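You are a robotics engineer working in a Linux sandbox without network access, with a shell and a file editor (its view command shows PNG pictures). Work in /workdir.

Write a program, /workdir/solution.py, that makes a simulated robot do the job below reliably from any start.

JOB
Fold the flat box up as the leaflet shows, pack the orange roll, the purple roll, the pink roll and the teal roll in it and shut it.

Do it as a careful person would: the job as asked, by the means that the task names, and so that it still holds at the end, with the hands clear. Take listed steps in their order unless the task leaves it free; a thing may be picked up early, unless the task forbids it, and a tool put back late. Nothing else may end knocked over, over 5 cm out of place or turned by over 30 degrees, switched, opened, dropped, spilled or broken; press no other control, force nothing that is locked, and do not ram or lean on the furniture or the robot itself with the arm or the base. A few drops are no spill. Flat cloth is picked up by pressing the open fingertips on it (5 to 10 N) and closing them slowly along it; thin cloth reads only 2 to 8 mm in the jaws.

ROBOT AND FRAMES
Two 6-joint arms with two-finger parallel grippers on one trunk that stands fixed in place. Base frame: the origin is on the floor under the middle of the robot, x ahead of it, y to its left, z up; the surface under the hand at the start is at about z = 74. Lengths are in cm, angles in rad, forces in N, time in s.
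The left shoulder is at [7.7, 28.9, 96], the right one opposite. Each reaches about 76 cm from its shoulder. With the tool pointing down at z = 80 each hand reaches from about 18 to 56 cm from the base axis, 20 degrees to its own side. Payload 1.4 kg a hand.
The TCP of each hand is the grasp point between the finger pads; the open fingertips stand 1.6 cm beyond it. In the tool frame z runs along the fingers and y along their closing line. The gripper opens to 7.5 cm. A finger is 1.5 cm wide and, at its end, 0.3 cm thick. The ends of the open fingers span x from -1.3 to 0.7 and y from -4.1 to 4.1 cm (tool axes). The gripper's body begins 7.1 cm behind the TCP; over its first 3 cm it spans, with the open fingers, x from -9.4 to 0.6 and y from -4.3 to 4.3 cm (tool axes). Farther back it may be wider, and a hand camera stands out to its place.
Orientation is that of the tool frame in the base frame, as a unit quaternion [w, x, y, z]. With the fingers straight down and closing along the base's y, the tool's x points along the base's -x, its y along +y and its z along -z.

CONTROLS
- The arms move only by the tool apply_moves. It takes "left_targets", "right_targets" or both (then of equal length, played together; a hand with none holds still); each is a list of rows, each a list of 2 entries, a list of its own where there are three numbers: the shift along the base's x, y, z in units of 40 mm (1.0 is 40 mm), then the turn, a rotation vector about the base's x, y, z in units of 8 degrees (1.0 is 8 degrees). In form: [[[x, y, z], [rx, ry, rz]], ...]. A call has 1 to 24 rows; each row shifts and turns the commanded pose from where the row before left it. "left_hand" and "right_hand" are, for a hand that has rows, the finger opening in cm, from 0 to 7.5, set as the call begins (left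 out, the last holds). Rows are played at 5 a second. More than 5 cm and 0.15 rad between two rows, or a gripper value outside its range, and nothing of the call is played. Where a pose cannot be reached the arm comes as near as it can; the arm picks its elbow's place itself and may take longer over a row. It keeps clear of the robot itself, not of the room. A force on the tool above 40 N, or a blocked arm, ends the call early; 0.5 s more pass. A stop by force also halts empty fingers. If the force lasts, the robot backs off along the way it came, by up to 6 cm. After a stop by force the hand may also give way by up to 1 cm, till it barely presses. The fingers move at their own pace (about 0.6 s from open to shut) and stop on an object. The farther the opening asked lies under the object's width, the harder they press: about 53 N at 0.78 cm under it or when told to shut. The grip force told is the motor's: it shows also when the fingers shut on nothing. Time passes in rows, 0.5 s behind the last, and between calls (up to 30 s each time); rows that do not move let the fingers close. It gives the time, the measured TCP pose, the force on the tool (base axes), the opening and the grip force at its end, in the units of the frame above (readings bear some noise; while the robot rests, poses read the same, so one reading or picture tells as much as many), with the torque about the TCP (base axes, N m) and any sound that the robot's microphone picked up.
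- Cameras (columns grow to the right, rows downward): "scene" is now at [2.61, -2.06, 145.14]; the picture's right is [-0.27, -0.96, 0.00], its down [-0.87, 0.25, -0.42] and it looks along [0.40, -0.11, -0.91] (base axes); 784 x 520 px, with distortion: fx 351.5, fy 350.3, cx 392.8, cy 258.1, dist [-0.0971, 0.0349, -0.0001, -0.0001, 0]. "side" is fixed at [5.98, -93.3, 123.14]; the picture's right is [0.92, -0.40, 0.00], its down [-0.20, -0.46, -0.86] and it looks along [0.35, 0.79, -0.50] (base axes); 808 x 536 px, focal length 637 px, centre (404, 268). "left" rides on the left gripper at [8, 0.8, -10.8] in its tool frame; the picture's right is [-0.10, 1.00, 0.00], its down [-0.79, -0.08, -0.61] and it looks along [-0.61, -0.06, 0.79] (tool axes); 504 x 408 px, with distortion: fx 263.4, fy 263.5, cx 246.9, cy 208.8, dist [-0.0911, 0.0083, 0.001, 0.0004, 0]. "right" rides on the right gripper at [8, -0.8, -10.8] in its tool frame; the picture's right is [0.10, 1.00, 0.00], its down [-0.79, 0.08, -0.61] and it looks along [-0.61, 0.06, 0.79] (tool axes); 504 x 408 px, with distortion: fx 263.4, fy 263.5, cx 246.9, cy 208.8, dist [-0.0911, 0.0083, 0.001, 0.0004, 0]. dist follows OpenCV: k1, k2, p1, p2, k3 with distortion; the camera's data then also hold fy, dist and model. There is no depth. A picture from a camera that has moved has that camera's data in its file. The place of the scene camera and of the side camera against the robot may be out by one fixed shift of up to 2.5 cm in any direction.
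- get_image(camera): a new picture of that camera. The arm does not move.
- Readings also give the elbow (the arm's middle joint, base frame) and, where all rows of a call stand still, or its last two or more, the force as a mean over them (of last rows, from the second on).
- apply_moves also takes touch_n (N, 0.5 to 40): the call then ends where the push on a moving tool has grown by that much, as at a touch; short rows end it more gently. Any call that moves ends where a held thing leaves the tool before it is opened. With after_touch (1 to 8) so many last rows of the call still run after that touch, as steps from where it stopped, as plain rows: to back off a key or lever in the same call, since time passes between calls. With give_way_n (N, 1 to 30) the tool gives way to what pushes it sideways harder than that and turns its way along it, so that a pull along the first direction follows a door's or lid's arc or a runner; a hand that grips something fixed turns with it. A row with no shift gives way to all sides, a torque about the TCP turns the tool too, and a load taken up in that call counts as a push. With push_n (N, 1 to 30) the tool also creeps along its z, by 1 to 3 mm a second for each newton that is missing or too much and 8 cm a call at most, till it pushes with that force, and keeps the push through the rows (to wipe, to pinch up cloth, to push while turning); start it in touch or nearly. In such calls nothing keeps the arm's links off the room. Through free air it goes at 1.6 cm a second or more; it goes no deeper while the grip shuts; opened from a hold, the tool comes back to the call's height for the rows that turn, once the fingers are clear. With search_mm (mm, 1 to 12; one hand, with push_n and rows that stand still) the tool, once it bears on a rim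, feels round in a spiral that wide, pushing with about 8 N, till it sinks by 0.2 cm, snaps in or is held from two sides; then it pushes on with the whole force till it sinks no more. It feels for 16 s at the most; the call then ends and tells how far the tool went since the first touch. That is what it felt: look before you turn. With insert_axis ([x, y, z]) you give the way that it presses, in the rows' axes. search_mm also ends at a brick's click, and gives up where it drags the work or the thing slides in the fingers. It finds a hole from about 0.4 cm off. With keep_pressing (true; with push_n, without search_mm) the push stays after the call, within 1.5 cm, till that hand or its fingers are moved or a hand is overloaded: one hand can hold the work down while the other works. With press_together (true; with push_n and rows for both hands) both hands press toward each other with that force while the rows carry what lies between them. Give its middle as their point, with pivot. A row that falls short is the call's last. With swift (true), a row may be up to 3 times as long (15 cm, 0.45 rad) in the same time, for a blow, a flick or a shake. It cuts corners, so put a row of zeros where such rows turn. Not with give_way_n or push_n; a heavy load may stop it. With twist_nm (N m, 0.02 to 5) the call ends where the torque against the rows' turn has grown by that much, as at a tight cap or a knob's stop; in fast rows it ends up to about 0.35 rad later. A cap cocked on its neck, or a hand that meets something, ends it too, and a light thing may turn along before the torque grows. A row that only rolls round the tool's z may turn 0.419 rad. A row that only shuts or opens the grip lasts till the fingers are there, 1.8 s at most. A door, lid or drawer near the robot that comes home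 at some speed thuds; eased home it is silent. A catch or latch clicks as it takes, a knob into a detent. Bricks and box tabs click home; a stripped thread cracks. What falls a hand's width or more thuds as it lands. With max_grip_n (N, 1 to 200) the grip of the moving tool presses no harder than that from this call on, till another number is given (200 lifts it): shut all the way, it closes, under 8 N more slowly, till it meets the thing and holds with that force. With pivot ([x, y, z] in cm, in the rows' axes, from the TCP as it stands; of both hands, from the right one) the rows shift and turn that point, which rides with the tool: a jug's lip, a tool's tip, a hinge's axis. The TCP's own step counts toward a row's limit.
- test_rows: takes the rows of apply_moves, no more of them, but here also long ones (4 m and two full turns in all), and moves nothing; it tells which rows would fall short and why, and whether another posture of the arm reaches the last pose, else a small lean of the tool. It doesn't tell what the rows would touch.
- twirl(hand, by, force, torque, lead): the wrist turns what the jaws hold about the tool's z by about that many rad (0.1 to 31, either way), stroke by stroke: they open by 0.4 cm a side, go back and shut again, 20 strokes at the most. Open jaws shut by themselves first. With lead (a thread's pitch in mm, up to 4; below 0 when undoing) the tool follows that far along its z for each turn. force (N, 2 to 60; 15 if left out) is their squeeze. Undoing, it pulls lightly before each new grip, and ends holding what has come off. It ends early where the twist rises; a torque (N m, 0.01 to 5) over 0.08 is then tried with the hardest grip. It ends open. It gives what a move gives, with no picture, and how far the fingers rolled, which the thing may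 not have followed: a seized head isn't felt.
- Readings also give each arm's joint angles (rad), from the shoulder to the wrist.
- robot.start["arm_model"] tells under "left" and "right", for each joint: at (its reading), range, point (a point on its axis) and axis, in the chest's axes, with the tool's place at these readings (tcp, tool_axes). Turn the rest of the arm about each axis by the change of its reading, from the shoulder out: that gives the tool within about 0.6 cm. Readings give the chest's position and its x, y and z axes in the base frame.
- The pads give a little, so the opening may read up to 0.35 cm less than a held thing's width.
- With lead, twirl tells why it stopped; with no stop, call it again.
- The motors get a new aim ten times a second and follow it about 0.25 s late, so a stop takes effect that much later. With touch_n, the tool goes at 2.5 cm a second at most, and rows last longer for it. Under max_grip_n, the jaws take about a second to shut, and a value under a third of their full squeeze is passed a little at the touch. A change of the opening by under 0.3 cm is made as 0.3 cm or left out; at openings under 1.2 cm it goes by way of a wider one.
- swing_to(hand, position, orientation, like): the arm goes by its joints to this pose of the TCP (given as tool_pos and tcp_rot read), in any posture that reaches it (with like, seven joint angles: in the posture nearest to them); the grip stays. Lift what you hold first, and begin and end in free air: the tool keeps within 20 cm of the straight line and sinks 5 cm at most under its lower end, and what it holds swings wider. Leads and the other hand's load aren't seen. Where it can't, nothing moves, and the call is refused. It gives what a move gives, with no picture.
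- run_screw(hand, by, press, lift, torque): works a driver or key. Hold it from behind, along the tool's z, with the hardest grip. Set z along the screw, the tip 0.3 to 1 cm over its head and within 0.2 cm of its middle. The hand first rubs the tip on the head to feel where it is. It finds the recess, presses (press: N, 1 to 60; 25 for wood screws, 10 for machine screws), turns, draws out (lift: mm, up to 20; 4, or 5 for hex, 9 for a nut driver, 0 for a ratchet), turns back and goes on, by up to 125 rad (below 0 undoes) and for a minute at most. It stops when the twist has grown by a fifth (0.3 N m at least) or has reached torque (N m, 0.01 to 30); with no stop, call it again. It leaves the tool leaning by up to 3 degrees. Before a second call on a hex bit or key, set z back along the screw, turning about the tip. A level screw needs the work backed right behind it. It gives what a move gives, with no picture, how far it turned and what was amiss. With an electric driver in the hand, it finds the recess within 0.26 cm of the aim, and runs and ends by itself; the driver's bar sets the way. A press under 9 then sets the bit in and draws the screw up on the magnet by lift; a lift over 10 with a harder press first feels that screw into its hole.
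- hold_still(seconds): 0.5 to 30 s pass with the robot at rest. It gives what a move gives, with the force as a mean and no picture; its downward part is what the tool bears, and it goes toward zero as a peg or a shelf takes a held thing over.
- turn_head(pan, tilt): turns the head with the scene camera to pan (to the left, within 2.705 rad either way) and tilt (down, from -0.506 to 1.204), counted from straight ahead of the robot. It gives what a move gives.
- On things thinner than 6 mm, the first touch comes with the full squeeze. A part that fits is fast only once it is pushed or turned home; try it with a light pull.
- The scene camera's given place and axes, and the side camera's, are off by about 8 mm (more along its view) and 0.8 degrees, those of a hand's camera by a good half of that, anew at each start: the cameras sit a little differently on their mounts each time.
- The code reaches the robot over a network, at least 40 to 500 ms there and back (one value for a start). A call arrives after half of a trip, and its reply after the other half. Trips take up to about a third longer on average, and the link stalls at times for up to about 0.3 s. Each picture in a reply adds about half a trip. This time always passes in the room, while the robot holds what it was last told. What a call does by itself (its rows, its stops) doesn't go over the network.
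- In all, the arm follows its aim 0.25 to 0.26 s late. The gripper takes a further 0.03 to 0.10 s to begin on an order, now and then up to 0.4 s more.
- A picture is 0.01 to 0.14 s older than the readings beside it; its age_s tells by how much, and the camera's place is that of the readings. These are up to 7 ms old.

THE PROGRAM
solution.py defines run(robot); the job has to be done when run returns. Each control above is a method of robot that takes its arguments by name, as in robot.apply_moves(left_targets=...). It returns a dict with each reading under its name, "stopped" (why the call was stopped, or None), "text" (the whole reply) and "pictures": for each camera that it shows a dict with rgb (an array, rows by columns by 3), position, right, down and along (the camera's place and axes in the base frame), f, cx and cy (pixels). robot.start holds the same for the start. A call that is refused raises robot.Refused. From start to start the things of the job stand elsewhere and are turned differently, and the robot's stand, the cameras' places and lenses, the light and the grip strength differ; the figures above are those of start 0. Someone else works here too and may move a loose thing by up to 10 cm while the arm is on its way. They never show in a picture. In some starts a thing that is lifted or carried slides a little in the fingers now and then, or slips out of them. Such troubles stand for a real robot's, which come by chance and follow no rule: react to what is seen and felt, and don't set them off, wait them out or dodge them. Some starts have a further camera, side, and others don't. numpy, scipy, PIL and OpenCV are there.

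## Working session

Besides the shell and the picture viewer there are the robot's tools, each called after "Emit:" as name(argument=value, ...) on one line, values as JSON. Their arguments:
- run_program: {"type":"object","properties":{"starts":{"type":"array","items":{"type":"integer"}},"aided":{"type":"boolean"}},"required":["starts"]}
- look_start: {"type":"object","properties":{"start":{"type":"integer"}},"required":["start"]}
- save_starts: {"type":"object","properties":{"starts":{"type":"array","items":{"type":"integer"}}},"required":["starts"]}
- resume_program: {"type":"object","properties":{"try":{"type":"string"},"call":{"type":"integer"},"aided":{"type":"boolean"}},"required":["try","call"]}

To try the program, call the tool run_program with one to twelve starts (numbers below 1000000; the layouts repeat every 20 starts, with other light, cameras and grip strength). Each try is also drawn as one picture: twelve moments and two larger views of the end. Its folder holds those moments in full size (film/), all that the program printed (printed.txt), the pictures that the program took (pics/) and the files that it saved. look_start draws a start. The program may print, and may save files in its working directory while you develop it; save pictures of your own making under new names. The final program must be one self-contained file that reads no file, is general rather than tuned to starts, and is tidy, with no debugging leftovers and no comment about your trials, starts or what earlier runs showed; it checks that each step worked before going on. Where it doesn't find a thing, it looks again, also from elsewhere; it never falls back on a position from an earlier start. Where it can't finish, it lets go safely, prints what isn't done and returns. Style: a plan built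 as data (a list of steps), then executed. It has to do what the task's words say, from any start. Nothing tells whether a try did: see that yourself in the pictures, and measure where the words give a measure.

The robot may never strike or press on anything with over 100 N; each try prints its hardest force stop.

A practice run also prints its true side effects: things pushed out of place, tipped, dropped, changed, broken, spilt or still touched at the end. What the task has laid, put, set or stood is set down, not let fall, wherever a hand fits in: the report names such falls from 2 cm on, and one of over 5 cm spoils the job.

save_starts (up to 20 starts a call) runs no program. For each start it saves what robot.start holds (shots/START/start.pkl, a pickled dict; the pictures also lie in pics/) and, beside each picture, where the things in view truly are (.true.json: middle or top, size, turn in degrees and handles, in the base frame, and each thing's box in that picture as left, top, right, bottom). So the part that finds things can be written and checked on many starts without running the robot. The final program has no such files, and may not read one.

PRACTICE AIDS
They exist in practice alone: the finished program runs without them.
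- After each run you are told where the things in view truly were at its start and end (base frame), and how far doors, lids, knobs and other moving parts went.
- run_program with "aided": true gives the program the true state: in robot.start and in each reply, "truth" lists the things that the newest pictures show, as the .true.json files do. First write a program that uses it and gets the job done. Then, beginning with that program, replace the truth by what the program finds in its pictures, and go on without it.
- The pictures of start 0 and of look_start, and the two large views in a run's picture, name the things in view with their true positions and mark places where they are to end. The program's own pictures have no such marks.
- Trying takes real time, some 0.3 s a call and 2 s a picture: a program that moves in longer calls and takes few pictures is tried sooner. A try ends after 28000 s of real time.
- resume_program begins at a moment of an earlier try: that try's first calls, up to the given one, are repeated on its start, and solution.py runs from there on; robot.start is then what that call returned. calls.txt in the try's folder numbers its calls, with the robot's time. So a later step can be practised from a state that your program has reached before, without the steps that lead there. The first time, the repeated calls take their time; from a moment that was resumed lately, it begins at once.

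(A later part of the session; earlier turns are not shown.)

```bash
cd /workdir && cat src/g_front.py src/j_plan.py
```

```text
# ---------------------------------------------------------------- rolling the front wall over the ears

FRONT = ["front wall", "wall top", "inner wall"]
WALL_TOP = 4.22

# The outer finger holds the front wall while the inner one comes over it. Each row: the wall's angle, how far up it
# the outer fingertip is, the hand's roll, its opening, and the outward force and the torque that it exerts.
UNDER = vec(17, 3.1, -45, WIDE, 0, 0)
LIFTING = np.array([(47, 3.0, -49, WIDE, -4, 20), (66, 3.0, -54, WIDE, -5, 20), (85, 2.9, -58, WIDE, -5.5, 20),
                    (88, 2.7, -66, 6.6, -4, 14), (89, 2.7, -66, 5.8, -4, 14), (90, 2.7, -66, 5.0, -4, 14), (90, 2.7, -64, 4.3, -4, 14)])
ROLLING = np.array([(90, 2.7, -52, 3.7, -3, 12), (89, 2.7, -38, 3.5, -2, 12), (88, 2.7, -26, 3.4, -1, 12),
                    (88, 2.7, -16, 3.2, 0, 10), (88, 2.2, -5, 3.0, 0, 8)])
CLOSING = np.array([(89, height, 0, opening, -1, 8) for height, opening in ((2, 2.9), (1.7, 2.5), (1.5, 2.1), (1.5, 1.7), (1.5, 1.35))])
SHEARING = np.array([(90, 1.5, roll, 1 + roll / 30, -1, 8 + 5 * roll) for roll in (0, 4, 8, 12)])

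LOCKED = dict.fromkeys(FRONT + ["far side", "near side", "far front ear", "near front ear"], 89)
CLOSED, LIFTED = vec(6, 47, 12), vec(52, 48, 0)     # the three creases as the edge is taken, and with the wall raised


def front_shape(*angles):
    return dict(zip(FRONT, angles))


def base_hold(robot, arm, poses, press, ys):
    """Where the other hand can press the base down, out of the way of these poses; None if nowhere."""
    holds = (brace_pose(robot, robot.other(arm), [(x, y) for x in (0, -3, 3)], joints_of(arm, poses), press) for y in ys)
    return next((hold for hold in holds if hold is not None), None)


def front_cuts(robot):
    return [cut for cut in sections(robot, FRONT) if cut.arm.name == "left"]


def curled(roll):
    return vec(9, roll + 71, 10)


def front_grip(cut):
    """The roll with which the inner wall's edge is taken, how deep, and the creases' angles once it is held."""
    roll = np.clip(cut.rests.sum() - 90, -25, 15)
    closed = CLOSED if cut.rests[0] < 10 else cut.rests + vec(0, 90 + roll - cut.rests.sum(), 0)
    return closed.sum() - 90, pinch_depth(cut, closed.sum() - 90), closed


def plan_raise(robot):
    rolls, cuts = np.arange(10, 31, 5), front_cuts(robot)
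    first, depth, closed = front_grip(cuts[0])

    def pose(cut, angles, back=0):
        return cut.pinch(angles, angles.sum() - 90, depth, back)[0]

    def rate(cut):
        poses = [cut.pinch(cut.rests, first, depth, back)[0] for back in (6, 0)] + [pose(cut, LIFTED)]
        rooms = np.minimum.accumulate(cut.room(poses + [pose(cut, curled(roll)) for roll in rolls], 4, 0, NAMES))[3:]
        cut.most = rolls[rooms > 0].max(initial=0)
        return cut.most and (cut.most + 15 - abs(cut.lean) / 3 - abs(cut.along)) / 32

    rating, cut = best_of(cuts, rate)
    poses = [pose(cut, closed, 7), pose(cut, curled(cut.most)), pose(cut, LIFTED), pose(cut, LIFTED, 5)]
    hold = base_hold(robot, cut.arm, poses, 20, (0, -2, -4, -6)) if rating > 0 else None
    return rating * (hold is not None), (cut, hold)


def raise_front(robot):
    """Pinch the inner wall's lifted edge, crease the wall top by it, and then the front wall."""
    cut, hold = planned(robot, plan_raise)
    arm, over, (first, depth, closed) = cut.arm, curled(cut.most), front_grip(cut)
    note("raise", arm.name, cut.along, cut.lean, cut.flip, cut.most, round(depth, 1))
    brace(robot, robot.other(arm), hold, 20, .15 * robot.box.R[:, 1])
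    take_edge(robot, cut, first, depth, closed, 2)
    robot.box = robot.box.folded(front_shape(*closed))

    def bend(angles, force, twist):
        """How much higher than planned the hand stays."""
        goal = cut.pinch(angles, angles.sum() - 90, depth)[0]
        if arm.margin(arm.joints(*goal)) <= 0:
            return 0
        trace(angles.round(), np.round(force, 1))
        robot.move(arm, goal, step=.5, swing=5, load=cut.load(goal, cut.corners(angles)[1], force, twist), wait=2)
        return arm.now[0][2] - goal[0][2]

    push, high = 4, 0
    for angles in *np.linspace(closed, over, 6), over, over:
        high = bend(angles, (-4, -push), 20)
        push = np.clip(push + np.clip(max(6 - arm.felt[2], 3 * high), -1, 2), 3, 14)
    depth += np.clip(-high - .3, 0, 1)      # the front wall lay on the table, so a low hand holds the card that much deeper
    eased = vec(12, 60, 3)
    bend(eased, (0, 3), 5)
    for angles in np.linspace(eased, LIFTED, 4)[1:]:
        bend(angles, 4.8 * heading(angles[0] + 90), 0)
    rests = springs_back_to(np.maximum(over, LIFTED))
    bend(rests, (0, 0), 0)
    robot.move(arm, grip=4, wait=3)
    robot.move(arm, cut.pinch(rests, rests.sum() - 90, depth, 5)[0], step=1.2)
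    robot.box = robot.box.folded(front_shape(*rests))


def on_front(cut, angle, height, roll, opening, *_, back=0):
    """The hand with its outer finger against the front wall."""
    tip = height * heading(angle) + HALF * heading(angle - 90)
    corner = (WIDTH["front wall"] + .2) * heading(angle) + HALF * heading(angle - 90)
    tip = tip + heading(roll) * max(0, (corner - tip) @ heading(roll))
    return cut.pose(tip, roll, opening / 2, back)


def plan_roll(robot):
    def poses(cut):
        return [on_front(cut, *UNDER, back=6)] + [on_front(cut, *stage) for stage in (UNDER, *LIFTING, *ROLLING, *SHEARING[::3])]

    def rate(cut):
        room = cut.room(poses(cut), 5, 8, NAMES).min()
        return (room > 0) * (min(room, 1) + 2 - abs(cut.lean) / 20 - abs(cut.along) / 5) / 1.8

    rating, cut = best_of(front_cuts(robot), rate)
    hold = base_hold(robot, cut.arm, poses(cut)[::3] + poses(cut)[-1:], 20, (0, -2, -4, -6)) if rating > 0 else None
    return rating * (hold is not None), (cut, hold)


def roll_front(robot):
    """Raise the front wall with one finger, turn the inner wall down with the other and squeeze the tabs home."""
    cut, hold = planned(robot, plan_roll)
    arm = cut.arm
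    note("roll", arm.name, cut.along, cut.lean, cut.flip)
    brace(robot, robot.other(arm), hold, 20, .15 * robot.box.R[:, 1])
    robot.travel(arm, on_front(cut, *UNDER, back=6), WIDE)
    robot.look(arm.name)
    cut.aim()
    robot.move(arm, on_front(cut, *UNDER), step=1, wait=1)
    robot.settle(arm, .25)
    robot.box = robot.box.folded(front_shape(50, 50, 40))
    inward, push = 0, 0

    def go(stage, **options):
        """Go to a stage, with the inward and the downward push; how far outward and upward of it the hand stays."""
        trace(stage, round(inward, 1), round(push, 1))
        goal = on_front(cut, *stage)
        load = cut.load(goal, (0, 0), (stage[4] - 1.5 * inward, 6.7 * cos(stage[0]) - push), stage[5] + 5 * inward)
        with contextlib.suppress(Stopped):
            robot.move(arm, goal, step=.5, swing=4, load=load, **{"grip": stage[3], "squeeze": 200, "wait": 1, **options})
        error = arm.now[0] - goal[0] + TIP * (arm.now[1] - goal[1])[:, 2]
        return error @ cut.out, error[2]

    for stage in LIFTING:
        for _ in range(4):
            out, up = go(stage)
            push = np.clip(push + np.clip(2 * up, -2.5, 2.5), -8, 0)
            if stage[0] > 80 and out > .35:
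                inward = min(inward + min(out, 1), 2)
            elif up > -.6:
                break
        if stage[0] > 80 and max(out, -up) > 1.5:
            raise Failed("the front wall does not rise")
    push = 0
    for stage in ROLLING:
        for _ in range(9 if stage[1] < 2.5 else 2):
            up = go(stage)[1]
            if up < .3:
                break
            push = min(push + min(3 * up, 2.5), 22)
    if up > .6:
        raise Failed("the inner wall does not go down")
    push, inward = push / 2 * (up > -1), 0
    for stage in CLOSING:
        for _ in range(3):
            up = go(stage)[1]
            push = np.clip(push + np.clip(2 * up, -2, 2), -2, 15 if stage[3] > 2.2 else 4)
            if up < .4:
                break
    push = min(push, 2)
    for squeeze in (22, 35, 48):
        go(SHEARING[0], grip=0, squeeze=squeeze, wait=5)
        if arm.opening < 1.15:
            break
    if arm.opening < .6:
        raise Failed("the fingers missed the inner wall")
    push = 4
    for stage in SHEARING:
        go(stage, grip=0, squeeze=22, wait=2)
    robot.move(arm, grip=3, load=arm.load * [1, 1, 1, 0, 0, 0], wait=3)
    robot.move(arm, wait=2)
    robot.rise(arm, 6)
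    robot.box = robot.box.folded(LOCKED)


def on_wall_top(box, R):
    return placed(box.at((0, 8.2, WALL_TOP + .1)), R)


def plan_press(robot):
    def rate(option):
        arm, lean, R = option
        room = merit(robot, arm, [lifted(on_wall_top(robot.box, R), by) for by in (0, 5)], other=False, press=15)
        return min(room, 1) * (1.5 - abs(lean) / 40 - .3 * (arm.name == "left"))

    return best_of([(arm, lean, tool(robot.box.R[:, 0], 0, lean, flip))
                    for arm in robot.arms.values() for lean in (0, -15, 15) for flip in (1, -1)], rate)


def press_home(robot):
    """Press on the wall top with both fingertips until the inner wall's tabs are home in their slots."""
    arm, _, R = planned(robot, plan_press)
    robot.make_way(arm, [lifted(on_wall_top(robot.box, R), by) for by in (0, 5)])
    robot.travel(arm, lifted(on_wall_top(robot.box, R), 5), WIDE)
    robot.look(arm.name)
    pose = on_wall_top(robot.box, R)
    robot.move(arm, lifted(pose, 1), wait=1)
    robot.settle(arm, .2)
    pose = lifted(pose, robot.land(arm, pose))
    with contextlib.suppress(Stopped):
        for force in (5, 10, 15, 20, 24, 28):
            robot.move(arm, pose, load=wrench(-UP * force, TIP * R[:, 2]), wait=1)
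            if arm.felt[2] > 26 and robot.clicks >= 2 or np.linalg.norm(arm.told[0] - pose[0]) > 7.8:
                break
    robot.move(arm, wait=4)
    robot.rise(arm)


# ---------------------------------------------------------------- the steps

HEAD_POSES = (-.15, 1.08), (-.45, 1.0), (.15, 1.0), (-.15, .85)
# Views of the blank for each hand: a place in box axes, and the hand's heading, roll and lean.
VIEWS = {"right": (((2, 0, 16), 0, 0, 0), ((0, -4, 8), 90, 15, 0), ((-2, -8, 8), -60, -20, 0), ((0, -18, 9), 0, 15, -20)),
         "left": (((0, 6, 14), -50, 0, -15), ((0, 8, 9), 0, -20, 0), ((0, 8, 9), -110, 15, -20))}
EARS = "far front ear", "near front ear", "far back ear", "near back ear"
FRONT_SHAPES = LOCKED, *(front_shape(*angles) for angles in ((52, 57, 40), (52, 35, 4), (28, 40, 5), (3, 25, 8)))
RAISED = {"back wall": 22, "lid": 1, "flap": 50}
LID_SHAPES = RAISED, {"back wall": 50, "lid": 28, "flap": 50}, {"back wall": 54, "lid": 58, "flap": 50}, {"back wall": 89, "lid": 92, "flap": 86}
# Grips that lift an edge: the squeeze, and how far behind the crease the thumb stands at most. A flat edge meets only
# the fingertip's rim and needs a hard squeeze, under which the thumb soon slips; a raised one sticks to the pad.
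FLAT_GRIPS = (25, 4), (20, .9), (20, 4), (25, .9), (13, 4)
RAISED_GRIPS = (8, 4), (10, 4), (6, 4), (18, 4)
UNTOUCHED = (38.5, -17, -7)     # where the search for a good place begins


def clear_hands(robot):
    """Put back a roll that is held, let go of the box and park both hands."""
    arm, grasp = robot.carrying or (None, None)
    if arm and holds_roll(arm):
        robot.travel(arm, lifted(grasp, OVER_WALLS))
        set_down(robot, arm, grasp)
    robot.carrying = None
    for arm in sorted(robot.arms.values(), key=lambda arm: arm is robot.bracing):
        if arm is robot.bracing:
            let_go(robot)
        elif robot.box and robot.clearance(arm, arm.goal, arm.opening, other=False) < 1.5:
            robot.move(arm, grip=WIDE if arm.opening > 4 else 3.5, squeeze=200, wait=4)
            p, R = arm.pose(arm.goal)
            if arm.margin(arm.joints(p - 4 * R[:, 2], R), 0) > 0:
                robot.move(arm, (p - 4 * R[:, 2], R), step=1)
            robot.rise(arm)
    for name in ("right", "left"):
        robot.park(robot.arms[name])


def front_bend(box):
    return box.angles["wall top"] + box.angles["inner wall"]


def see_box(robot, view):
    """Find the box in a scene picture, wherever it has got to and whatever has sprung back; the view, placed against it."""
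    known = robot.box
    changes = known and (LID_SHAPES if known.angles["back wall"] > 10 else FRONT_SHAPES if front_bend(known) > 30 else None)
    shapes = [known.folded(change) for change in changes] if changes else [known]
    guesses = [box for box in [find_box(view, shape) for shape in shapes] + shapes if box]
    if not guesses:
        raise Failed("the box cannot be seen")
    return robot.look("scene", slid=1.5, guesses=guesses, view=view)


def find_things(robot):
    """With the hands clear, find the box, the leaflet and the rolls; the head turns further if one is not seen."""
    clear_hands(robot)
    robot.rolls = {colour: place for colour, place in robot.rolls.items() if colour in robot.packed}
    for pan, tilt in HEAD_POSES:
        robot.take(robot.api.turn_head(pan=pan, tilt=tilt))
        try:
            view = see_box(robot, robot.view("scene"))
        except Failed as trouble:
            missing = str(trouble)
            continue
        see_packed(robot, view)
        robot.leaflet = robot.leaflet or find_leaflet(view)
        missing = [f"the {colour} roll" for colour in SPOTS if colour not in robot.rolls] + ["the leaflet"] * (not robot.leaflet)
        if not missing:
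            return
        missing = " and ".join(missing) + " cannot be seen"
    raise Failed(missing)


def survey(robot):
    robot.leaflet = None
    find_things(robot)
    robot.tray, robot.found_at = list(robot.rolls.values()), robot.box.place[0]


def calibrate(robot, name):
    """Look at the blank in several postures, which tells how far the arm's readings are off."""
    arm = robot.arms[name]

    def serves(pose):
        return merit(robot, arm, [pose]) > 1 and len(card_edges(arm.lens(pose), robot.box)[0]) > 110

    robot.park(robot.other(arm))
    for spot, angle, roll, lean in VIEWS[name]:
        poses = (placed(robot.box.at(spot + vec(x, y, 0)), tool(turn(UP, angle + swung) @ Y, roll, lean + more))
                 for x in (0, -4, 4) for y in (0, 5, 10) for swung in (0, -25, 25) for more in (0, -15, -30, -45, 15))
        for pose in itertools.islice(filter(serves, poses), 1):
            robot.travel(arm, pose, WIDE)
            robot.look(name, slid=0)
    note("cal", name, np.degrees(arm.offset).round(1))


def panel_needs(robot, name):
    stages = (0, plan_thumb), (18, plan_curl), (75, plan_thumb)
    return [({name: angle}, planner, [name]) for angle, planner in stages if angle > robot.box.angles[name] - 30]


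def lift_off(robot, chain):
    """Fold a chain of panels until its edge stays high enough to be pinched; where one grip slips, the next is tried."""
    flat, raised = itertools.cycle(FLAT_GRIPS[::-1] if len(chain) > 1 else FLAT_GRIPS), itertools.cycle(RAISED_GRIPS)
    for _ in range(12):
        rest = sum(robot.box.angles[name] for name in chain)
        if rest >= PINCHED:
            return
        fold(robot, chain, *next(flat if rest < 2 else raised))
    raise Failed(f"the {chain[-1]} does not come off the table")


def vantage(robot, arm, name, shapes):
    """How sharply, and from which pose, a hand camera tells a crease's angle best, by edges that stand against the table."""
    box, parent = robot.box, PANELS[name][0]
    creases = [name] + [other for other in NAMES[1:] if other != name and box.angles[other]]
    known = np.diag(np.r_[1, 1, 1, .05, .05, .05, 20, np.full(len(creases) - 1, 4)] ** -2)
    middle = (2 * box.on(parent, OUTLINES[parent].mean(0)) + box.crease(name)[0]) / 3

    def sharpness(pose, shape):
        lens = arm.lens(pose)
        points, normals, owners = card_edges(lens, shape)
        if len(points) < 40:
            return 0
        bare = shape.cast(lens.eye, lens.rays(lens.project(points) + 7 * normals))[0] == 0
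        J = edge_rates(lens, shape, points[bare], normals[bare], owners[bare], creases)
        return np.linalg.inv(J.T @ J / 9 + known)[6, 6] ** -.5

    def rate(pose):
        return merit(robot, arm, [pose], touching=()) > 1.5 and min(sharpness(pose, shape) for shape in shapes)

    axes = [tool(turn(UP, angle) @ X, 0, lean) for angle in range(0, 360, 30) for lean in (-20, 0, 20, 40)]
    return best_of([placed(middle - far * R @ arm.camera[1][:, 2], R, arm.camera[0]) for R in axes for far in (23, 29)], rate)


def face(robot, arm, name, shapes):
    """Take a hand camera to where it tells these shapes of the box apart."""
    rating, pose = vantage(robot, arm, name, shapes)
    note(f"vantage {rating:.1f}")
    if not rating:
        raise Failed(f"no view of the {name}")
    robot.travel(arm, pose, WIDE)


def stand_up(robot, name, wished):
    """Fold a panel until it stays upright by itself; with each push a little less will do."""
    make_room(robot, panel_needs(robot, name), wished)
    for enough in (84, 83, 80, 78, 77, 76):
        lift_off(robot, [name])
        arm = curl(robot, [name]) if robot.box.angles[name] < 48 else flatten(robot, [name], 160)
        face(robot, arm, name, [robot.box.folded({name: robot.box.angles[name] + off}) for off in (-10, 8)])
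        robot.look(arm.name, {name: (10, 106), **{ear: (-24, 4) for ear in family(name)[1:]}}, 1.5)
        check(robot, "measured")
        if robot.box.angles[name] >= enough:
            return
    raise Failed(f"the {name} does not stay up")


def turn_ear(robot, name, least):
    make_room(robot, [({}, plan_ear, ear) for ear in EARS if robot.box.angles[ear] < 40], UNTOUCHED, .7)
    for _ in range(2):
        fold_ear(robot, name)
        if robot.box.angles[name] >= least:
            return
    raise Failed(f"the {name} does not stay in")


def measure_front(robot):
    """Measure how a front wall stands that has sprung back. The wall top is too narrow to tell its two creases apart."""
    robot.box = robot.box.folded({"wall top": 45, "inner wall": front_bend(robot.box) - 45})
    face(robot, robot.arms["left"], "inner wall", [robot.box.folded({"inner wall": angle}) for angle in (-10, 25)])
    robot.look("left", {"front wall": (0, 62), "inner wall": (-40, 75)}, 1.5)
    bend = front_bend(robot.box)
    robot.box = robot.box.folded({"wall top": min(bend - 4, 57), "inner wall": max(4, bend - 57)})
    check(robot, "front")


def lift_front(robot):
    """Crease the front wall and the wall top so far that the inner wall can be rolled in."""
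    let_go(robot)
    if front_bend(robot.box) > 30:
        measure_front(robot)
    elif front_bend(robot.box) < PINCHED and robot.box.angles["front wall"] < 12:
        make_room(robot, [({}, plan_thumb, FRONT[1:])], (38.5, -15, -10))
        lift_off(robot, FRONT[1:])
    if robot.box.angles["front wall"] < 12 or front_bend(robot.box) < 50:
        make_room(robot, [({}, plan_raise), (front_shape(25, 45, 0), plan_roll)], (37, -14, -15), .7)
        raise_front(robot)


def lock_front(robot):
    """Roll the inner wall in and press it home. Its tabs click as they go in, and without them the front wall springs back."""
    if robot.box.angles["front wall"] < 80:
        if robot.box.angles["front wall"] > 40:
            lift_front(robot)
        make_room(robot, [({}, plan_roll)], (37, -14, -15), .5)
        robot.clicks = 0
        roll_front(robot)
        find_things(robot)
        check(robot, "rolled")
    for _ in range(3):
        if robot.box.angles["front wall"] > 80:
            press_home(robot)
            find_things(robot)
            check(robot, "pressed")
        if robot.clicks >= 2:
            break
    if robot.box.angles["front wall"] < 80:
        raise Failed("the tabs do not go into their slots")


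def last_needs(robot, angles):
    return [(angles, plan_lid)] + [(angles, plan_carry, colour) for colour in SPOTS if colour not in robot.packed]


def lift_back(robot):
    if robot.box.angles["back wall"] < 10:
        flap = [({}, plan_thumb, ["flap"])] if robot.box.angles["flap"] < PINCHED else []
        make_room(robot, flap + [({"flap": max(17, robot.box.angles["flap"])}, plan_back)] + last_needs(robot, RAISED), (37, -12, 0))
        lift_off(robot, ["flap"])
        arm = raise_back(robot)
        check(robot, "back")
        robot.look(arm.name, {"back wall": (0, 45), "flap": (20, 80)})
    if robot.box.angles["back wall"] < 10:
        raise Failed("the back wall does not stay up")


def pack(robot, *colours):
    for colour in colours:
        for _ in range(3):
            if colour not in robot.packed and colour in robot.rolls:
                carry(robot, colour)
        if np.abs(robot.box.local(robot.rolls.get(colour, (0, 99)))).max() > 5.6:
            raise Failed(f"the {colour} roll is not seen in the box")
        robot.packed.add(colour)


def is_shut(box):
    return box.angles["back wall"] + box.angles["lid"] > 165


def close(robot):
    """Shut the lid, and see with the hands clear that it stays shut."""
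    if not is_shut(robot.box):
        make_room(robot, [({}, plan_lid)], (35, -12, 0), .6)
        if robot.box.angles["lid"] > 20:
            face(robot, robot.arms["left"], "lid", [robot.box])
            robot.look("left", {"back wall": (40, 70), "lid": (20, 70), "flap": (15, 65)}, 1.5)
            check(robot, "sprung")
        shut_lid(robot)
        find_things(robot)
    if not is_shut(robot.box):
        raise Failed("the lid springs open")


PLAN = [
    ("find the blank, the rolls and the leaflet", survey),
    ("measure the right arm", calibrate, "right"),
    ("measure the left arm", calibrate, "left"),
    ("measure again where the things are", survey),
    ("fold the far side up", stand_up, "far side", UNTOUCHED),
    ("fold the near side up", stand_up, "near side", UNTOUCHED),
    ("fold the far back ear in", turn_ear, "far back ear", 78),
    ("fold the far front ear in", turn_ear, "far front ear", 62),
    ("fold the near front ear in", turn_ear, "near front ear", 62),
    ("fold the near back ear in", turn_ear, "near back ear", 78),
    ("fold the front wall up", lift_front),
    ("roll the inner wall in and lock its tabs", lock_front),
    ("fold the far wing in", stand_up, "far wing", (39, -12, 0)),
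    ("fold the near wing in", stand_up, "near wing", (39, -12, 0)),
    ("fold the flap in and the back wall up", lift_back),
    *((f"pack the {colour} roll", pack, colour) for colour in ("orange", "purple", "pink", "teal")),
    ("see that all rolls lie at their places", pack, *SPOTS),
    ("shut the lid", close),
]


def attempt(robot, text, action, *arguments):
    """Do a step; after a mishap, clear the hands, look round and try again. Tells whether it worked."""
    for again in range(7):
        try:
            if again and action is not survey:
                find_things(robot)
            action(robot, *arguments)
            return True
        except (Failed, robot.api.Refused) as trouble:
            print(f"Trying to {text}: {trouble}")
            note("FAILED", trouble)
            check(robot, "failed")
    return False
```

```bash
cd /workdir && cat src/h_lid.py src/i_slide.py
```

```text
# ---------------------------------------------------------------- the back wall and the lid
# The lid has no catch. The flap is creased only so far that it still springs against the inner wall, which holds the lid.

LID_CREASE, FLAP_CREASE = -12.58, -28.85
AJAR, TUCKING, CAGE = 60, 70, 4.5
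STYLES = [(lean, flip) for lean in range(-40, 41, 10) for flip in (1, -1)]


FLAP_OVER, FLAP_REST = vec(100), vec(58)


def flap_grip(cut):
    """The roll with which the flap's edge is taken, and how deep."""
    roll = np.clip(cut.rests[0] - 40, -25, 0)
    return roll, pinch_depth(cut, roll)


def lid_lifting(cut, depth, most, back=0):
    """The poses of a hand that holds the flap, as the back wall rises to the angle most."""
    box, pose = cut.robot.box, cut.pinch(FLAP_REST, FLAP_REST[0] - 90, depth, back)[0]
    return [carried(pose, box, box.folded({"back wall": wall, "lid": min(wall / 2, 12)}), "lid") for wall in np.arange(0, most + 1, 7.)]


def plan_back(robot):
    cuts = [cut for cut in sections(robot, ["flap"]) if cut.arm.name == "right"]
    roll, depth = flap_grip(cuts[0])

    def rate(cut):
        poses = [cut.pinch(cut.rests, roll, depth, back)[0] for back in (6, 0)] + [cut.pinch(FLAP_OVER, FLAP_OVER[0] - 90, depth)[0]]
        rooms = [cut.room(poses + lid_lifting(cut, depth, 63, back), 3, also=family("back wall")) for back in (0, 4)]
        cut.most = 7 * (np.argmax(np.r_[np.min(rooms, 0), -1] < 0) - 4)
        return cut.most - abs(cut.lean) / 4 - abs(cut.along)

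    _, cut = best_of(cuts, rate)
    for most in range(cut.most, 42, -7):
        poses = lid_lifting(cut, depth, most)[::-2] + lid_lifting(cut, depth, most - 28, 4)[-1:]
        hold = base_hold(robot, cut.arm, poses, 8, (1, 4))
        if hold is not None:
            return (most - 35) / 20, (cut, most, hold)
    return 0, None


def raise_back(robot):
    """Pinch the flap's raised edge, crease the flap, and stand the lid and the back wall up by it."""
    cut, most, hold = planned(robot, plan_back)
    arm, (roll, depth) = cut.arm, flap_grip(cut)
    note("back", arm.name, cut.along, cut.lean, cut.flip, most, round(depth, 1))
    brace(robot, robot.other(arm), hold, 8)
    take_edge(robot, cut, roll, depth, vec(90 + roll), 3)
    over = steer(robot, cut, vec(90 + roll), FLAP_OVER, depth, 3, wait=2)
    steer(robot, cut, over, FLAP_REST, depth, 0)
    path, away = lid_lifting(cut, depth, most), lid_lifting(cut, depth, most, 4)
    for i in range(0, len(path), 4):
        robot.move(arm, *path[i:i + 4], swing=4, wait=1)
    wall = springs_back_to(most) - 5
    back = int(wall / 7)
    robot.move(arm, *path[:back - 1:-1], swing=4, wait=1)
    robot.move(arm, grip=3, wait=3)
    robot.move(arm, away[back], step=1.2)
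    robot.box = robot.box.folded({"flap": 50, "back wall": wall - 3, "lid": 1})
    let_go(robot)
    return arm


def on_lid(box, wall, lid, along, roll, lean, flip, gap=0):
    """The open hand behind the lid with its front fingertip along from the lid's crease, and the load that closes the lid."""
    box = box.folded({"back wall": wall, "lid": lid})
    gap += max(0, (WIDTH["lid"] - along) * np.tan(np.radians(110 - wall - lid - roll)))
    tip = box.on("lid", (0, LID_CREASE - along, -HALF - gap))
    pose = placed(tip, tool(box.R[:, 1], roll, lean, flip), (.55 * np.sign(lean * flip), flip * (WIDE / 2 + HALF), TIP))
    return pose, wrench(box.turns[NAMES.index("lid")][:, 2] * 18 / along * (wall > 85), tip - pose[0])


def astride_back(lid):
    """The wall's and the lid's angles, the front fingertip's place and the roll, with the rear fingertip on the back wall."""
    alongs = np.arange(4, 9, .02)
    spans = vec(.2, 1.4) + alongs[:, None] * heading(90 - lid) + HALF * heading(180 - lid)
    i = np.abs(np.linalg.norm(spans, axis=1) - WIDE - HALF).argmin()
    return 90, lid, alongs[i], np.degrees(np.arctan2(spans[i, 1], spans[i, 0]))


def on_corner(box, lid, flap, depth, lean, flip, gap=0, opening=CAGE):
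    """The hand round the lid's front corner: one fingertip on the lid, the other against the flap, depth lower down."""
    tilt = np.degrees(np.arcsin(depth / opening))
    down = (depth - HALF + HALF * cos(flap)) / sin(flap)
    past = max(down - WIDTH["flap"], 0)
    out = (down - past) * cos(flap) + HALF * sin(flap) - past * sin(flap) * sin(tilt) / cos(tilt)
    tip = box.folded({"lid": lid + 90 - box.angles["back wall"]}).on("lid", (0, FLAP_CREASE - out - gap, depth - HALF))
    return placed(tip, tool(-box.R[:, 1], tilt + lid - 90, lean, flip), (.55 * np.sign(lean * flip), -flip * opening / 2, TIP))


def sweep(box, style):
    """The poses and loads of the hand that stands the back wall up and brings the lid down, from clear of the lid on."""
    wall, lid, forward = box.angles["back wall"], box.angles["lid"], box.R[:, 1]
    if lid > 40:        # a lid that has been down gives way too easily, so the rear finger has to push the wall
        (p, R), _ = on_lid(box, *astride_back(45), *style)
        path = [((p - back * forward, R), wrench(max(5 - 2 * back, 0) * forward)) for back in (7, 4, 2, 1, 0)]
    else:
        first = min(lid, 10)
        stages = [(a, first, np.interp(a + first, (15, 45), (15.2, 14)), 35) for a in np.linspace(min(wall, 60) - 5, 88, 7)]
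        stages += [(90, a, np.interp(a, (12, 50), (14, 5.5)), 33) for a in np.linspace(first + 6, 52, 8)]
        stages = [stage for stage in stages if stage[0] + stage[1] > wall + lid - 20]
        (p, R), _ = on_lid(box, *stages[0], *style, .5)
        p = p + UP * max(0, TABLE + 1 - (p + R @ vec(0, -style[1] * WIDE / 2, TIP))[2])
        path = [((p, R), np.zeros(6))] + [on_lid(box, *stage, *style) for stage in stages[1:]]
    p, R = path[0][0]
    return [((p - 5 * R[:, 2], R), np.zeros(6))] + path + [on_lid(box, *astride_back(AJAR), *style)]


def tucking_poses(box, style):
    ready = on_corner(box, AJAR + 2, box.angles["flap"], 2.5, *style, .6)
    stages = (TUCKING, 55, 1.6), (TUCKING, 110, 2.4), (85, 120, 1.2), (90, 90, -.1)
    return [lifted(ready, 2.5)] + [on_corner(box, *stage, *style) for stage in stages]


def plan_tuck(robot, backer):
    """The style of the left hand that tucks the flap in, while the right arm is at the joints backer."""
    arm, shut = robot.arms["left"], robot.box.folded({"back wall": 90, "lid": 90})

    def rate(style):
        poses = tucking_poses(robot.box.folded({"back wall": 90}), style)
        room = min(merit(robot, arm, poses, CAGE, box=shut, other=False), merit(robot, arm, poses[:4], CAGE, box=shut, other=backer[None]))
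        return min(room, 1) * (1.8 - abs(style[0]) / 50)

    return best_of(STYLES, rate)


def plan_lid(robot):
    arm, helper, box = robot.arms["right"], robot.arms["left"], robot.box

    def poses(style):
        return [pose for pose, _ in sweep(box, style)]

    rating, style = best_of(STYLES, lambda s: min(1, merit(robot, arm, poses(s), other=False)) * (1.8 - abs(s[0]) / 50))
    q, later = joints_of(arm, poses(style)[::-3]), [box.folded({"back wall": 90, "lid": a}) for a in (45, AJAR, AJAR + 8)]
    rating = rating if rating <= 0 else min(rating, plan_tuck(robot, q[0])[0])
    hold = brace_pose(robot, helper, [(x, 8.3, WALL_TOP) for x in (0, -4, 4)], q, 10, later) if rating > 0 else None
    return rating * (hold is not None), (style, hold)


def lower_lid(robot):
    """With the left hand holding the box, the right one stands the back wall up and brings the lid most of the way down."""
    arm, helper = robot.arms["right"], robot.arms["left"]
    style, hold = planned(robot, plan_lid)
    note("shut", style)
    brace(robot, helper, hold, 10, -.2 * robot.box.R[:, 1])
    wall, lid = (robot.box.angles[name] for name in ("back wall", "lid"))
    if wall + lid < 60:
        robot.travel(arm, placed(robot.box.at((0, -26, 19)), tool(robot.box.R[:, 1], 25, *style)), WIDE)
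        robot.look(arm.name, {"back wall": (wall - 20, wall + 15), "lid": (lid - 12, lid + 12)})
    path = sweep(robot.box, style)
    robot.travel(arm, path[0][0], WIDE)
    for pose, load in path[1:]:
        robot.move(arm, pose, load=load, step=.8, wait=1)
    robot.move(arm, (pose[0] + .5 * robot.box.R[:, 1], pose[1]), load=load + wrench(robot.box.R[:, 1]), wait=3)
    robot.box = robot.box.folded({"back wall": 90, "lid": AJAR + 2})
    robot.bracing = None
    robot.move(helper, wait=3)
    p, R = helper.pose(helper.goal)
    robot.move(helper, (p + robot.box.R @ vec(0, 1, 1.5), R), (p + robot.box.R @ vec(0, 4, 3), R), step=1)


def tuck_flap(robot, style, beyond):
    """The left hand pushes the flap under the lid and lowers it in behind the inner wall, while the right one backs the box."""
    backer, arm = robot.arms["right"], robot.arms["left"]
    flap, forward = min(robot.box.angles["flap"], 55), robot.box.R[:, 1]
    robot.move(arm, lifted(on_corner(robot.box, robot.box.angles["lid"], flap, 2.3, *style, .6), .5), step=.8, wait=1)
    robot.settle(arm, .35, 2)
    backing = backer.pose(backer.goal)[1] @ vec(0, 0, TIP) - forward * WIDE / 2
    front, rear = (vec(0, side * style[1] * CAGE / 2, TIP) for side in (-1, 1))

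    def go(lid, flap, depth, gap, push, press):
        """How far short of its aim the front fingertip stays, and how far above its aim the rear one."""
        trace(round(lid), round(flap), depth, round(push, 1), round(press, 1))
        goal = on_corner(robot.box, lid, flap, depth, *style, gap)
        inward, down = robot.box.folded({"lid": lid}).turns[NAMES.index("lid")].T[1:]
        loads = {"left": wrench(push * inward, goal[1] @ front) + wrench(press * down, goal[1] @ rear),
                 "right": wrench(.7 * push * forward, backing)}
        robot.play({"left": np.linspace(arm.goal, arm.joints(*goal), 5)[1:], "right": [backer.goal]}, loads=loads, wait=1)
        shift, swing = arm.now[0] - goal[0], arm.now[1] - goal[1]
        return -(shift + swing @ front) @ inward, (shift + swing @ rear)[2]

    push, press = 1.5, 0
    go(TUCKING, flap, 1.6, .6, 0, 0)
    for angle, depth, gap in ((flap + 15, 2, 0), (85, 2.3, -beyond / 2), (100, 2.4, -beyond)):
        for _ in range(5):
            short, high = go(TUCKING, angle, depth, gap, push, press)
            push = np.clip(push + np.clip(3 * short, -1.5, 1.5), 0, 11)
            press = np.clip(press + np.clip(1.5 * high, -1, 1), -4, 3)
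            if short < .25:
                break
    for lid, depth, more in ((77, 2.4, 1), (81, 2.3, 2), (85, 1.2, 4)):
        go(lid, 100, depth, -beyond, push, press + more)
    go(88, 90, -.1, 0, 0, 6)
    go(88, 90, -.1, 0, 0, 1)
    robot.rise(arm, 7)
    robot.box = robot.box.folded({"lid": 84, "flap": 96})


def shut_lid(robot):
    arm = robot.arms["left"]
    lower_lid(robot)
    rating, style = plan_tuck(robot, robot.arms["right"].goal)
    if rating <= 0:
        raise Failed("no way to tuck the flap in")
    for beyond in (.3, .7, 1.1, 1.5, None):
        robot.travel(arm, tucking_poses(robot.box, style)[0], CAGE)
        robot.look(arm.name, {"lid": (AJAR - 10, 92), "flap": (40, 90)}, 1)
        check(robot, f"tuck {style}")
        if robot.box.angles["back wall"] + robot.box.angles["lid"] > 165:
            break
        if beyond is None:
            raise Failed("the flap does not go in")
        tuck_flap(robot, style, beyond)
    robot.move(robot.arms["right"], wait=2)
    robot.rise(robot.arms["right"], 8)
    pose = on_corner(robot.box.folded({"back wall": 90}), 90, 90, -.1, *style, .55)
    robot.move(arm, lifted(pose, 2.5), step=1, wait=1)
    robot.settle(arm, .3, 2)
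    for force in (3, 7, 11):
        robot.move(arm, pose, step=.6, load=wrench(-UP * force, TIP * pose[1][:, 2]), wait=2)
    robot.move(arm, wait=4)
    robot.rise(arm, 8)
    robot.box = robot.box.folded({"back wall": 90, "lid": 90, "flap": 88})


# ---------------------------------------------------------------- sliding the box to where the arms can work on it

PLACES = np.array([(x, y, angle) for x in np.arange(30, 44, 1.5) for y in range(-32, -5, 2) for angle in range(-45, 21, 5)])
PRESSED = {"left": (("inner wall", 15), ("front wall", 10.6), ("base", 4), ("base", 0)),
           "right": (("flap", -30.3), ("lid", -26), ("lid", -19))}


def table_room(robot, box):
    """How far the card stays from the tray and the leaflet."""
    owners = EDGE_OWNERS[::6]
    points = np.einsum("nij,nj->ni", box.turns[owners], EDGE_POINTS[::6]) + box.shifts[owners]
    low = points[points[:, 2] < TRAY_TOP + 2]
    rolls = [place for place in robot.rolls.values() if np.abs(robot.box.local(place)).max() > 8]
    gaps = [np.linalg.norm(low[:, :2] - place, axis=1).min() - TRAY_REACH for place in robot.tray + rolls]
    return min(gaps + [leaflet_distance(points, *robot.leaflet).min() - 2])


def stages_to(box, place, count):
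    return [Box(box.place + (place - box.place) * share, box.angles) for share in np.linspace(0, 1, count + 1)]


def apart(a, b):
    """How far apart two places are, with 3 degrees for a cm."""
    return np.linalg.norm((np.asarray(a) - b) * [1, 1, 1 / 3], axis=-1)


def lies_flat(box, name, y):
    return box.on(name, (0, y, 0))[2] < TABLE + HALF + .2


def sliding_holds(robot, place, both):
    """Where the hands press the card to slide it; None if they cannot."""
    box, later, holds, partner = robot.box, stages_to(robot.box, place, 2)[1:], {}, False
    alone = [[(x, 8.3, WALL_TOP) if robot.packed else (x, y) for x in (0, -3, 3)] for y in (0, -4)]
    for name in ("right", "left"):
        arm = robot.arms[name]
        rows = [[(x, y) for x in (0, -4, 4)] for panel, y in PRESSED[name] if lies_flat(box, panel, y)] if both else alone
        poses = (brace_pose(robot, arm, row, partner, 6, later) for row in rows)
        pose = next((pose for pose in poses if pose is not None), None)
        if pose is not None:
            holds[name] = pose
            partner = joints_of(arm, [carried(pose, box, each, "base") for each in later[:1]])
        if len(holds) == 1 + both:
            return holds
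    return None


def slide(robot, place):
    """Press the card with the fingertips and slide it: with both hands where it has to turn."""
    let_go(robot)
    holds = abs(place[2] - robot.box.place[2]) > 4 and sliding_holds(robot, place, True)
    if not holds:
        place = vec(*place[:2], robot.box.place[2])
        holds = sliding_holds(robot, place, False)
    if not holds:
        raise Failed("no way to slide the box")
    note("slide", robot.box.place.round(1), place, {n: ((p + TIP * R[:, 2] - robot.box.origin) @ robot.box.R).round(0) for n, (p, R) in holds.items()})
    arms, before = [robot.arms[name] for name in holds], robot.box
    robot.make_way(arms[0], [lifted(carried(holds[arms[0].name], before, box, "base"), 3) for box in stages_to(before, place, 2)])
    for arm in arms:
        robot.travel(arm, lifted(holds[arm.name], 5), 0)
    robot.look(arms[0].name)
    boxes = stages_to(robot.box, place, 1 + int(apart(place, before.place) / .45))
    paths, loads = {}, {}
    for arm in arms:
        pose = carried(holds[arm.name], before, robot.box, "base")
        pose = lifted(pose, robot.land(arm, pose, 1))
        poses = [carried(pose, robot.box, box, "base") for box in boxes]
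        paths[arm.name] = joints_of(arm, poses)
        loads[arm.name] = wrench(2 * unit(poses[-1][0] - pose[0]) - 6 * UP, TIP * pose[1][:, 2])
        robot.move(arm, pose, load=wrench(-6 * UP, TIP * pose[1][:, 2]), wait=2)
    robot.play(paths, loads=loads, wait=3)
    robot.box = boxes[-1]
    robot.play({arm.name: [arm.goal] for arm in arms}, wait=3)
    for arm in arms:
        robot.rise(arm, 8)
    robot.look(arms[0].name, slid=2)


def suitability(robot, place, needs, floor=0):
    """The lowest rating among plans with the box at a place. Each need gives the creases' angles, a planner and its arguments."""
    trial, lowest = copy.copy(robot), 1
    if place[0] < min(robot.found_at - 3, 29):      # too near the table's edge
        return 0
    trial.bracing = None
    for angles, planner, *arguments in needs:
        trial.box = Box(place, {**robot.box.angles, **angles})
        lowest = min(lowest, planner(trial, *arguments)[0])
        if lowest <= floor:
            break
    return lowest


def best_place(robot, needs, wished, floor):
    """The free place that suits these needs best, if one is better than floor. The search spreads from a wished place."""
    box, places = robot.box, PLACES.copy()
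    if not lies_flat(box, "lid", -26):
        places[:, 2] = box.place[2]
    tried, best, cramped = np.array([box.place]), (floor, None), min(table_room(robot, box), 0) - .3
    for place in places[np.argsort(apart(places, wished) + .3 * apart(places, box.place))]:
        spacing = 1.4 + len(tried) / 25
        if apart(tried, place).min() < spacing or table_room(robot, Box(place, box.angles)) < 0:
            continue
        if min(table_room(robot, each) for each in stages_to(box, place, 5)[1:-1]) < cramped:
            continue
        tried = np.vstack([tried, place])
        best = max(best, (suitability(robot, place, needs, best[0]), place), key=lambda pair: pair[0])
        if best[0] >= 1.1 - len(tried) / 100 - .1 or len(tried) > 70:
            break
    return best


def make_room(robot, needs, wished=None, enough=.85):
    """Slide the box to where the coming moves go well, unless they do where it is."""
    rating = suitability(robot, robot.box.place, needs)
    if rating >= enough:
        return
    best, place = best_place(robot, needs, robot.box.place if wished is None else wished, max(rating, 0) * 1.2)
    note("room", [need[1].__name__ for need in needs], round(rating, 2), round(best, 2), place)
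    for _ in range(3 if place is not None else 0):
        slide(robot, place)
        if apart(robot.box.place, place) < 1.2 or suitability(robot, robot.box.place, needs) >= .8 * best:
            break


def planned(robot, planner, *arguments):
    """The plan for a move; where there is hardly one, the box is slid first."""
    rating, plan = planner(robot, *arguments)
    if rating < .15:
        make_room(robot, [({}, planner, *arguments)])
        rating, plan = planner(robot, *arguments)
    if rating <= 0:
        raise Failed("the arms cannot reach the box as they need to")
    return plan
```

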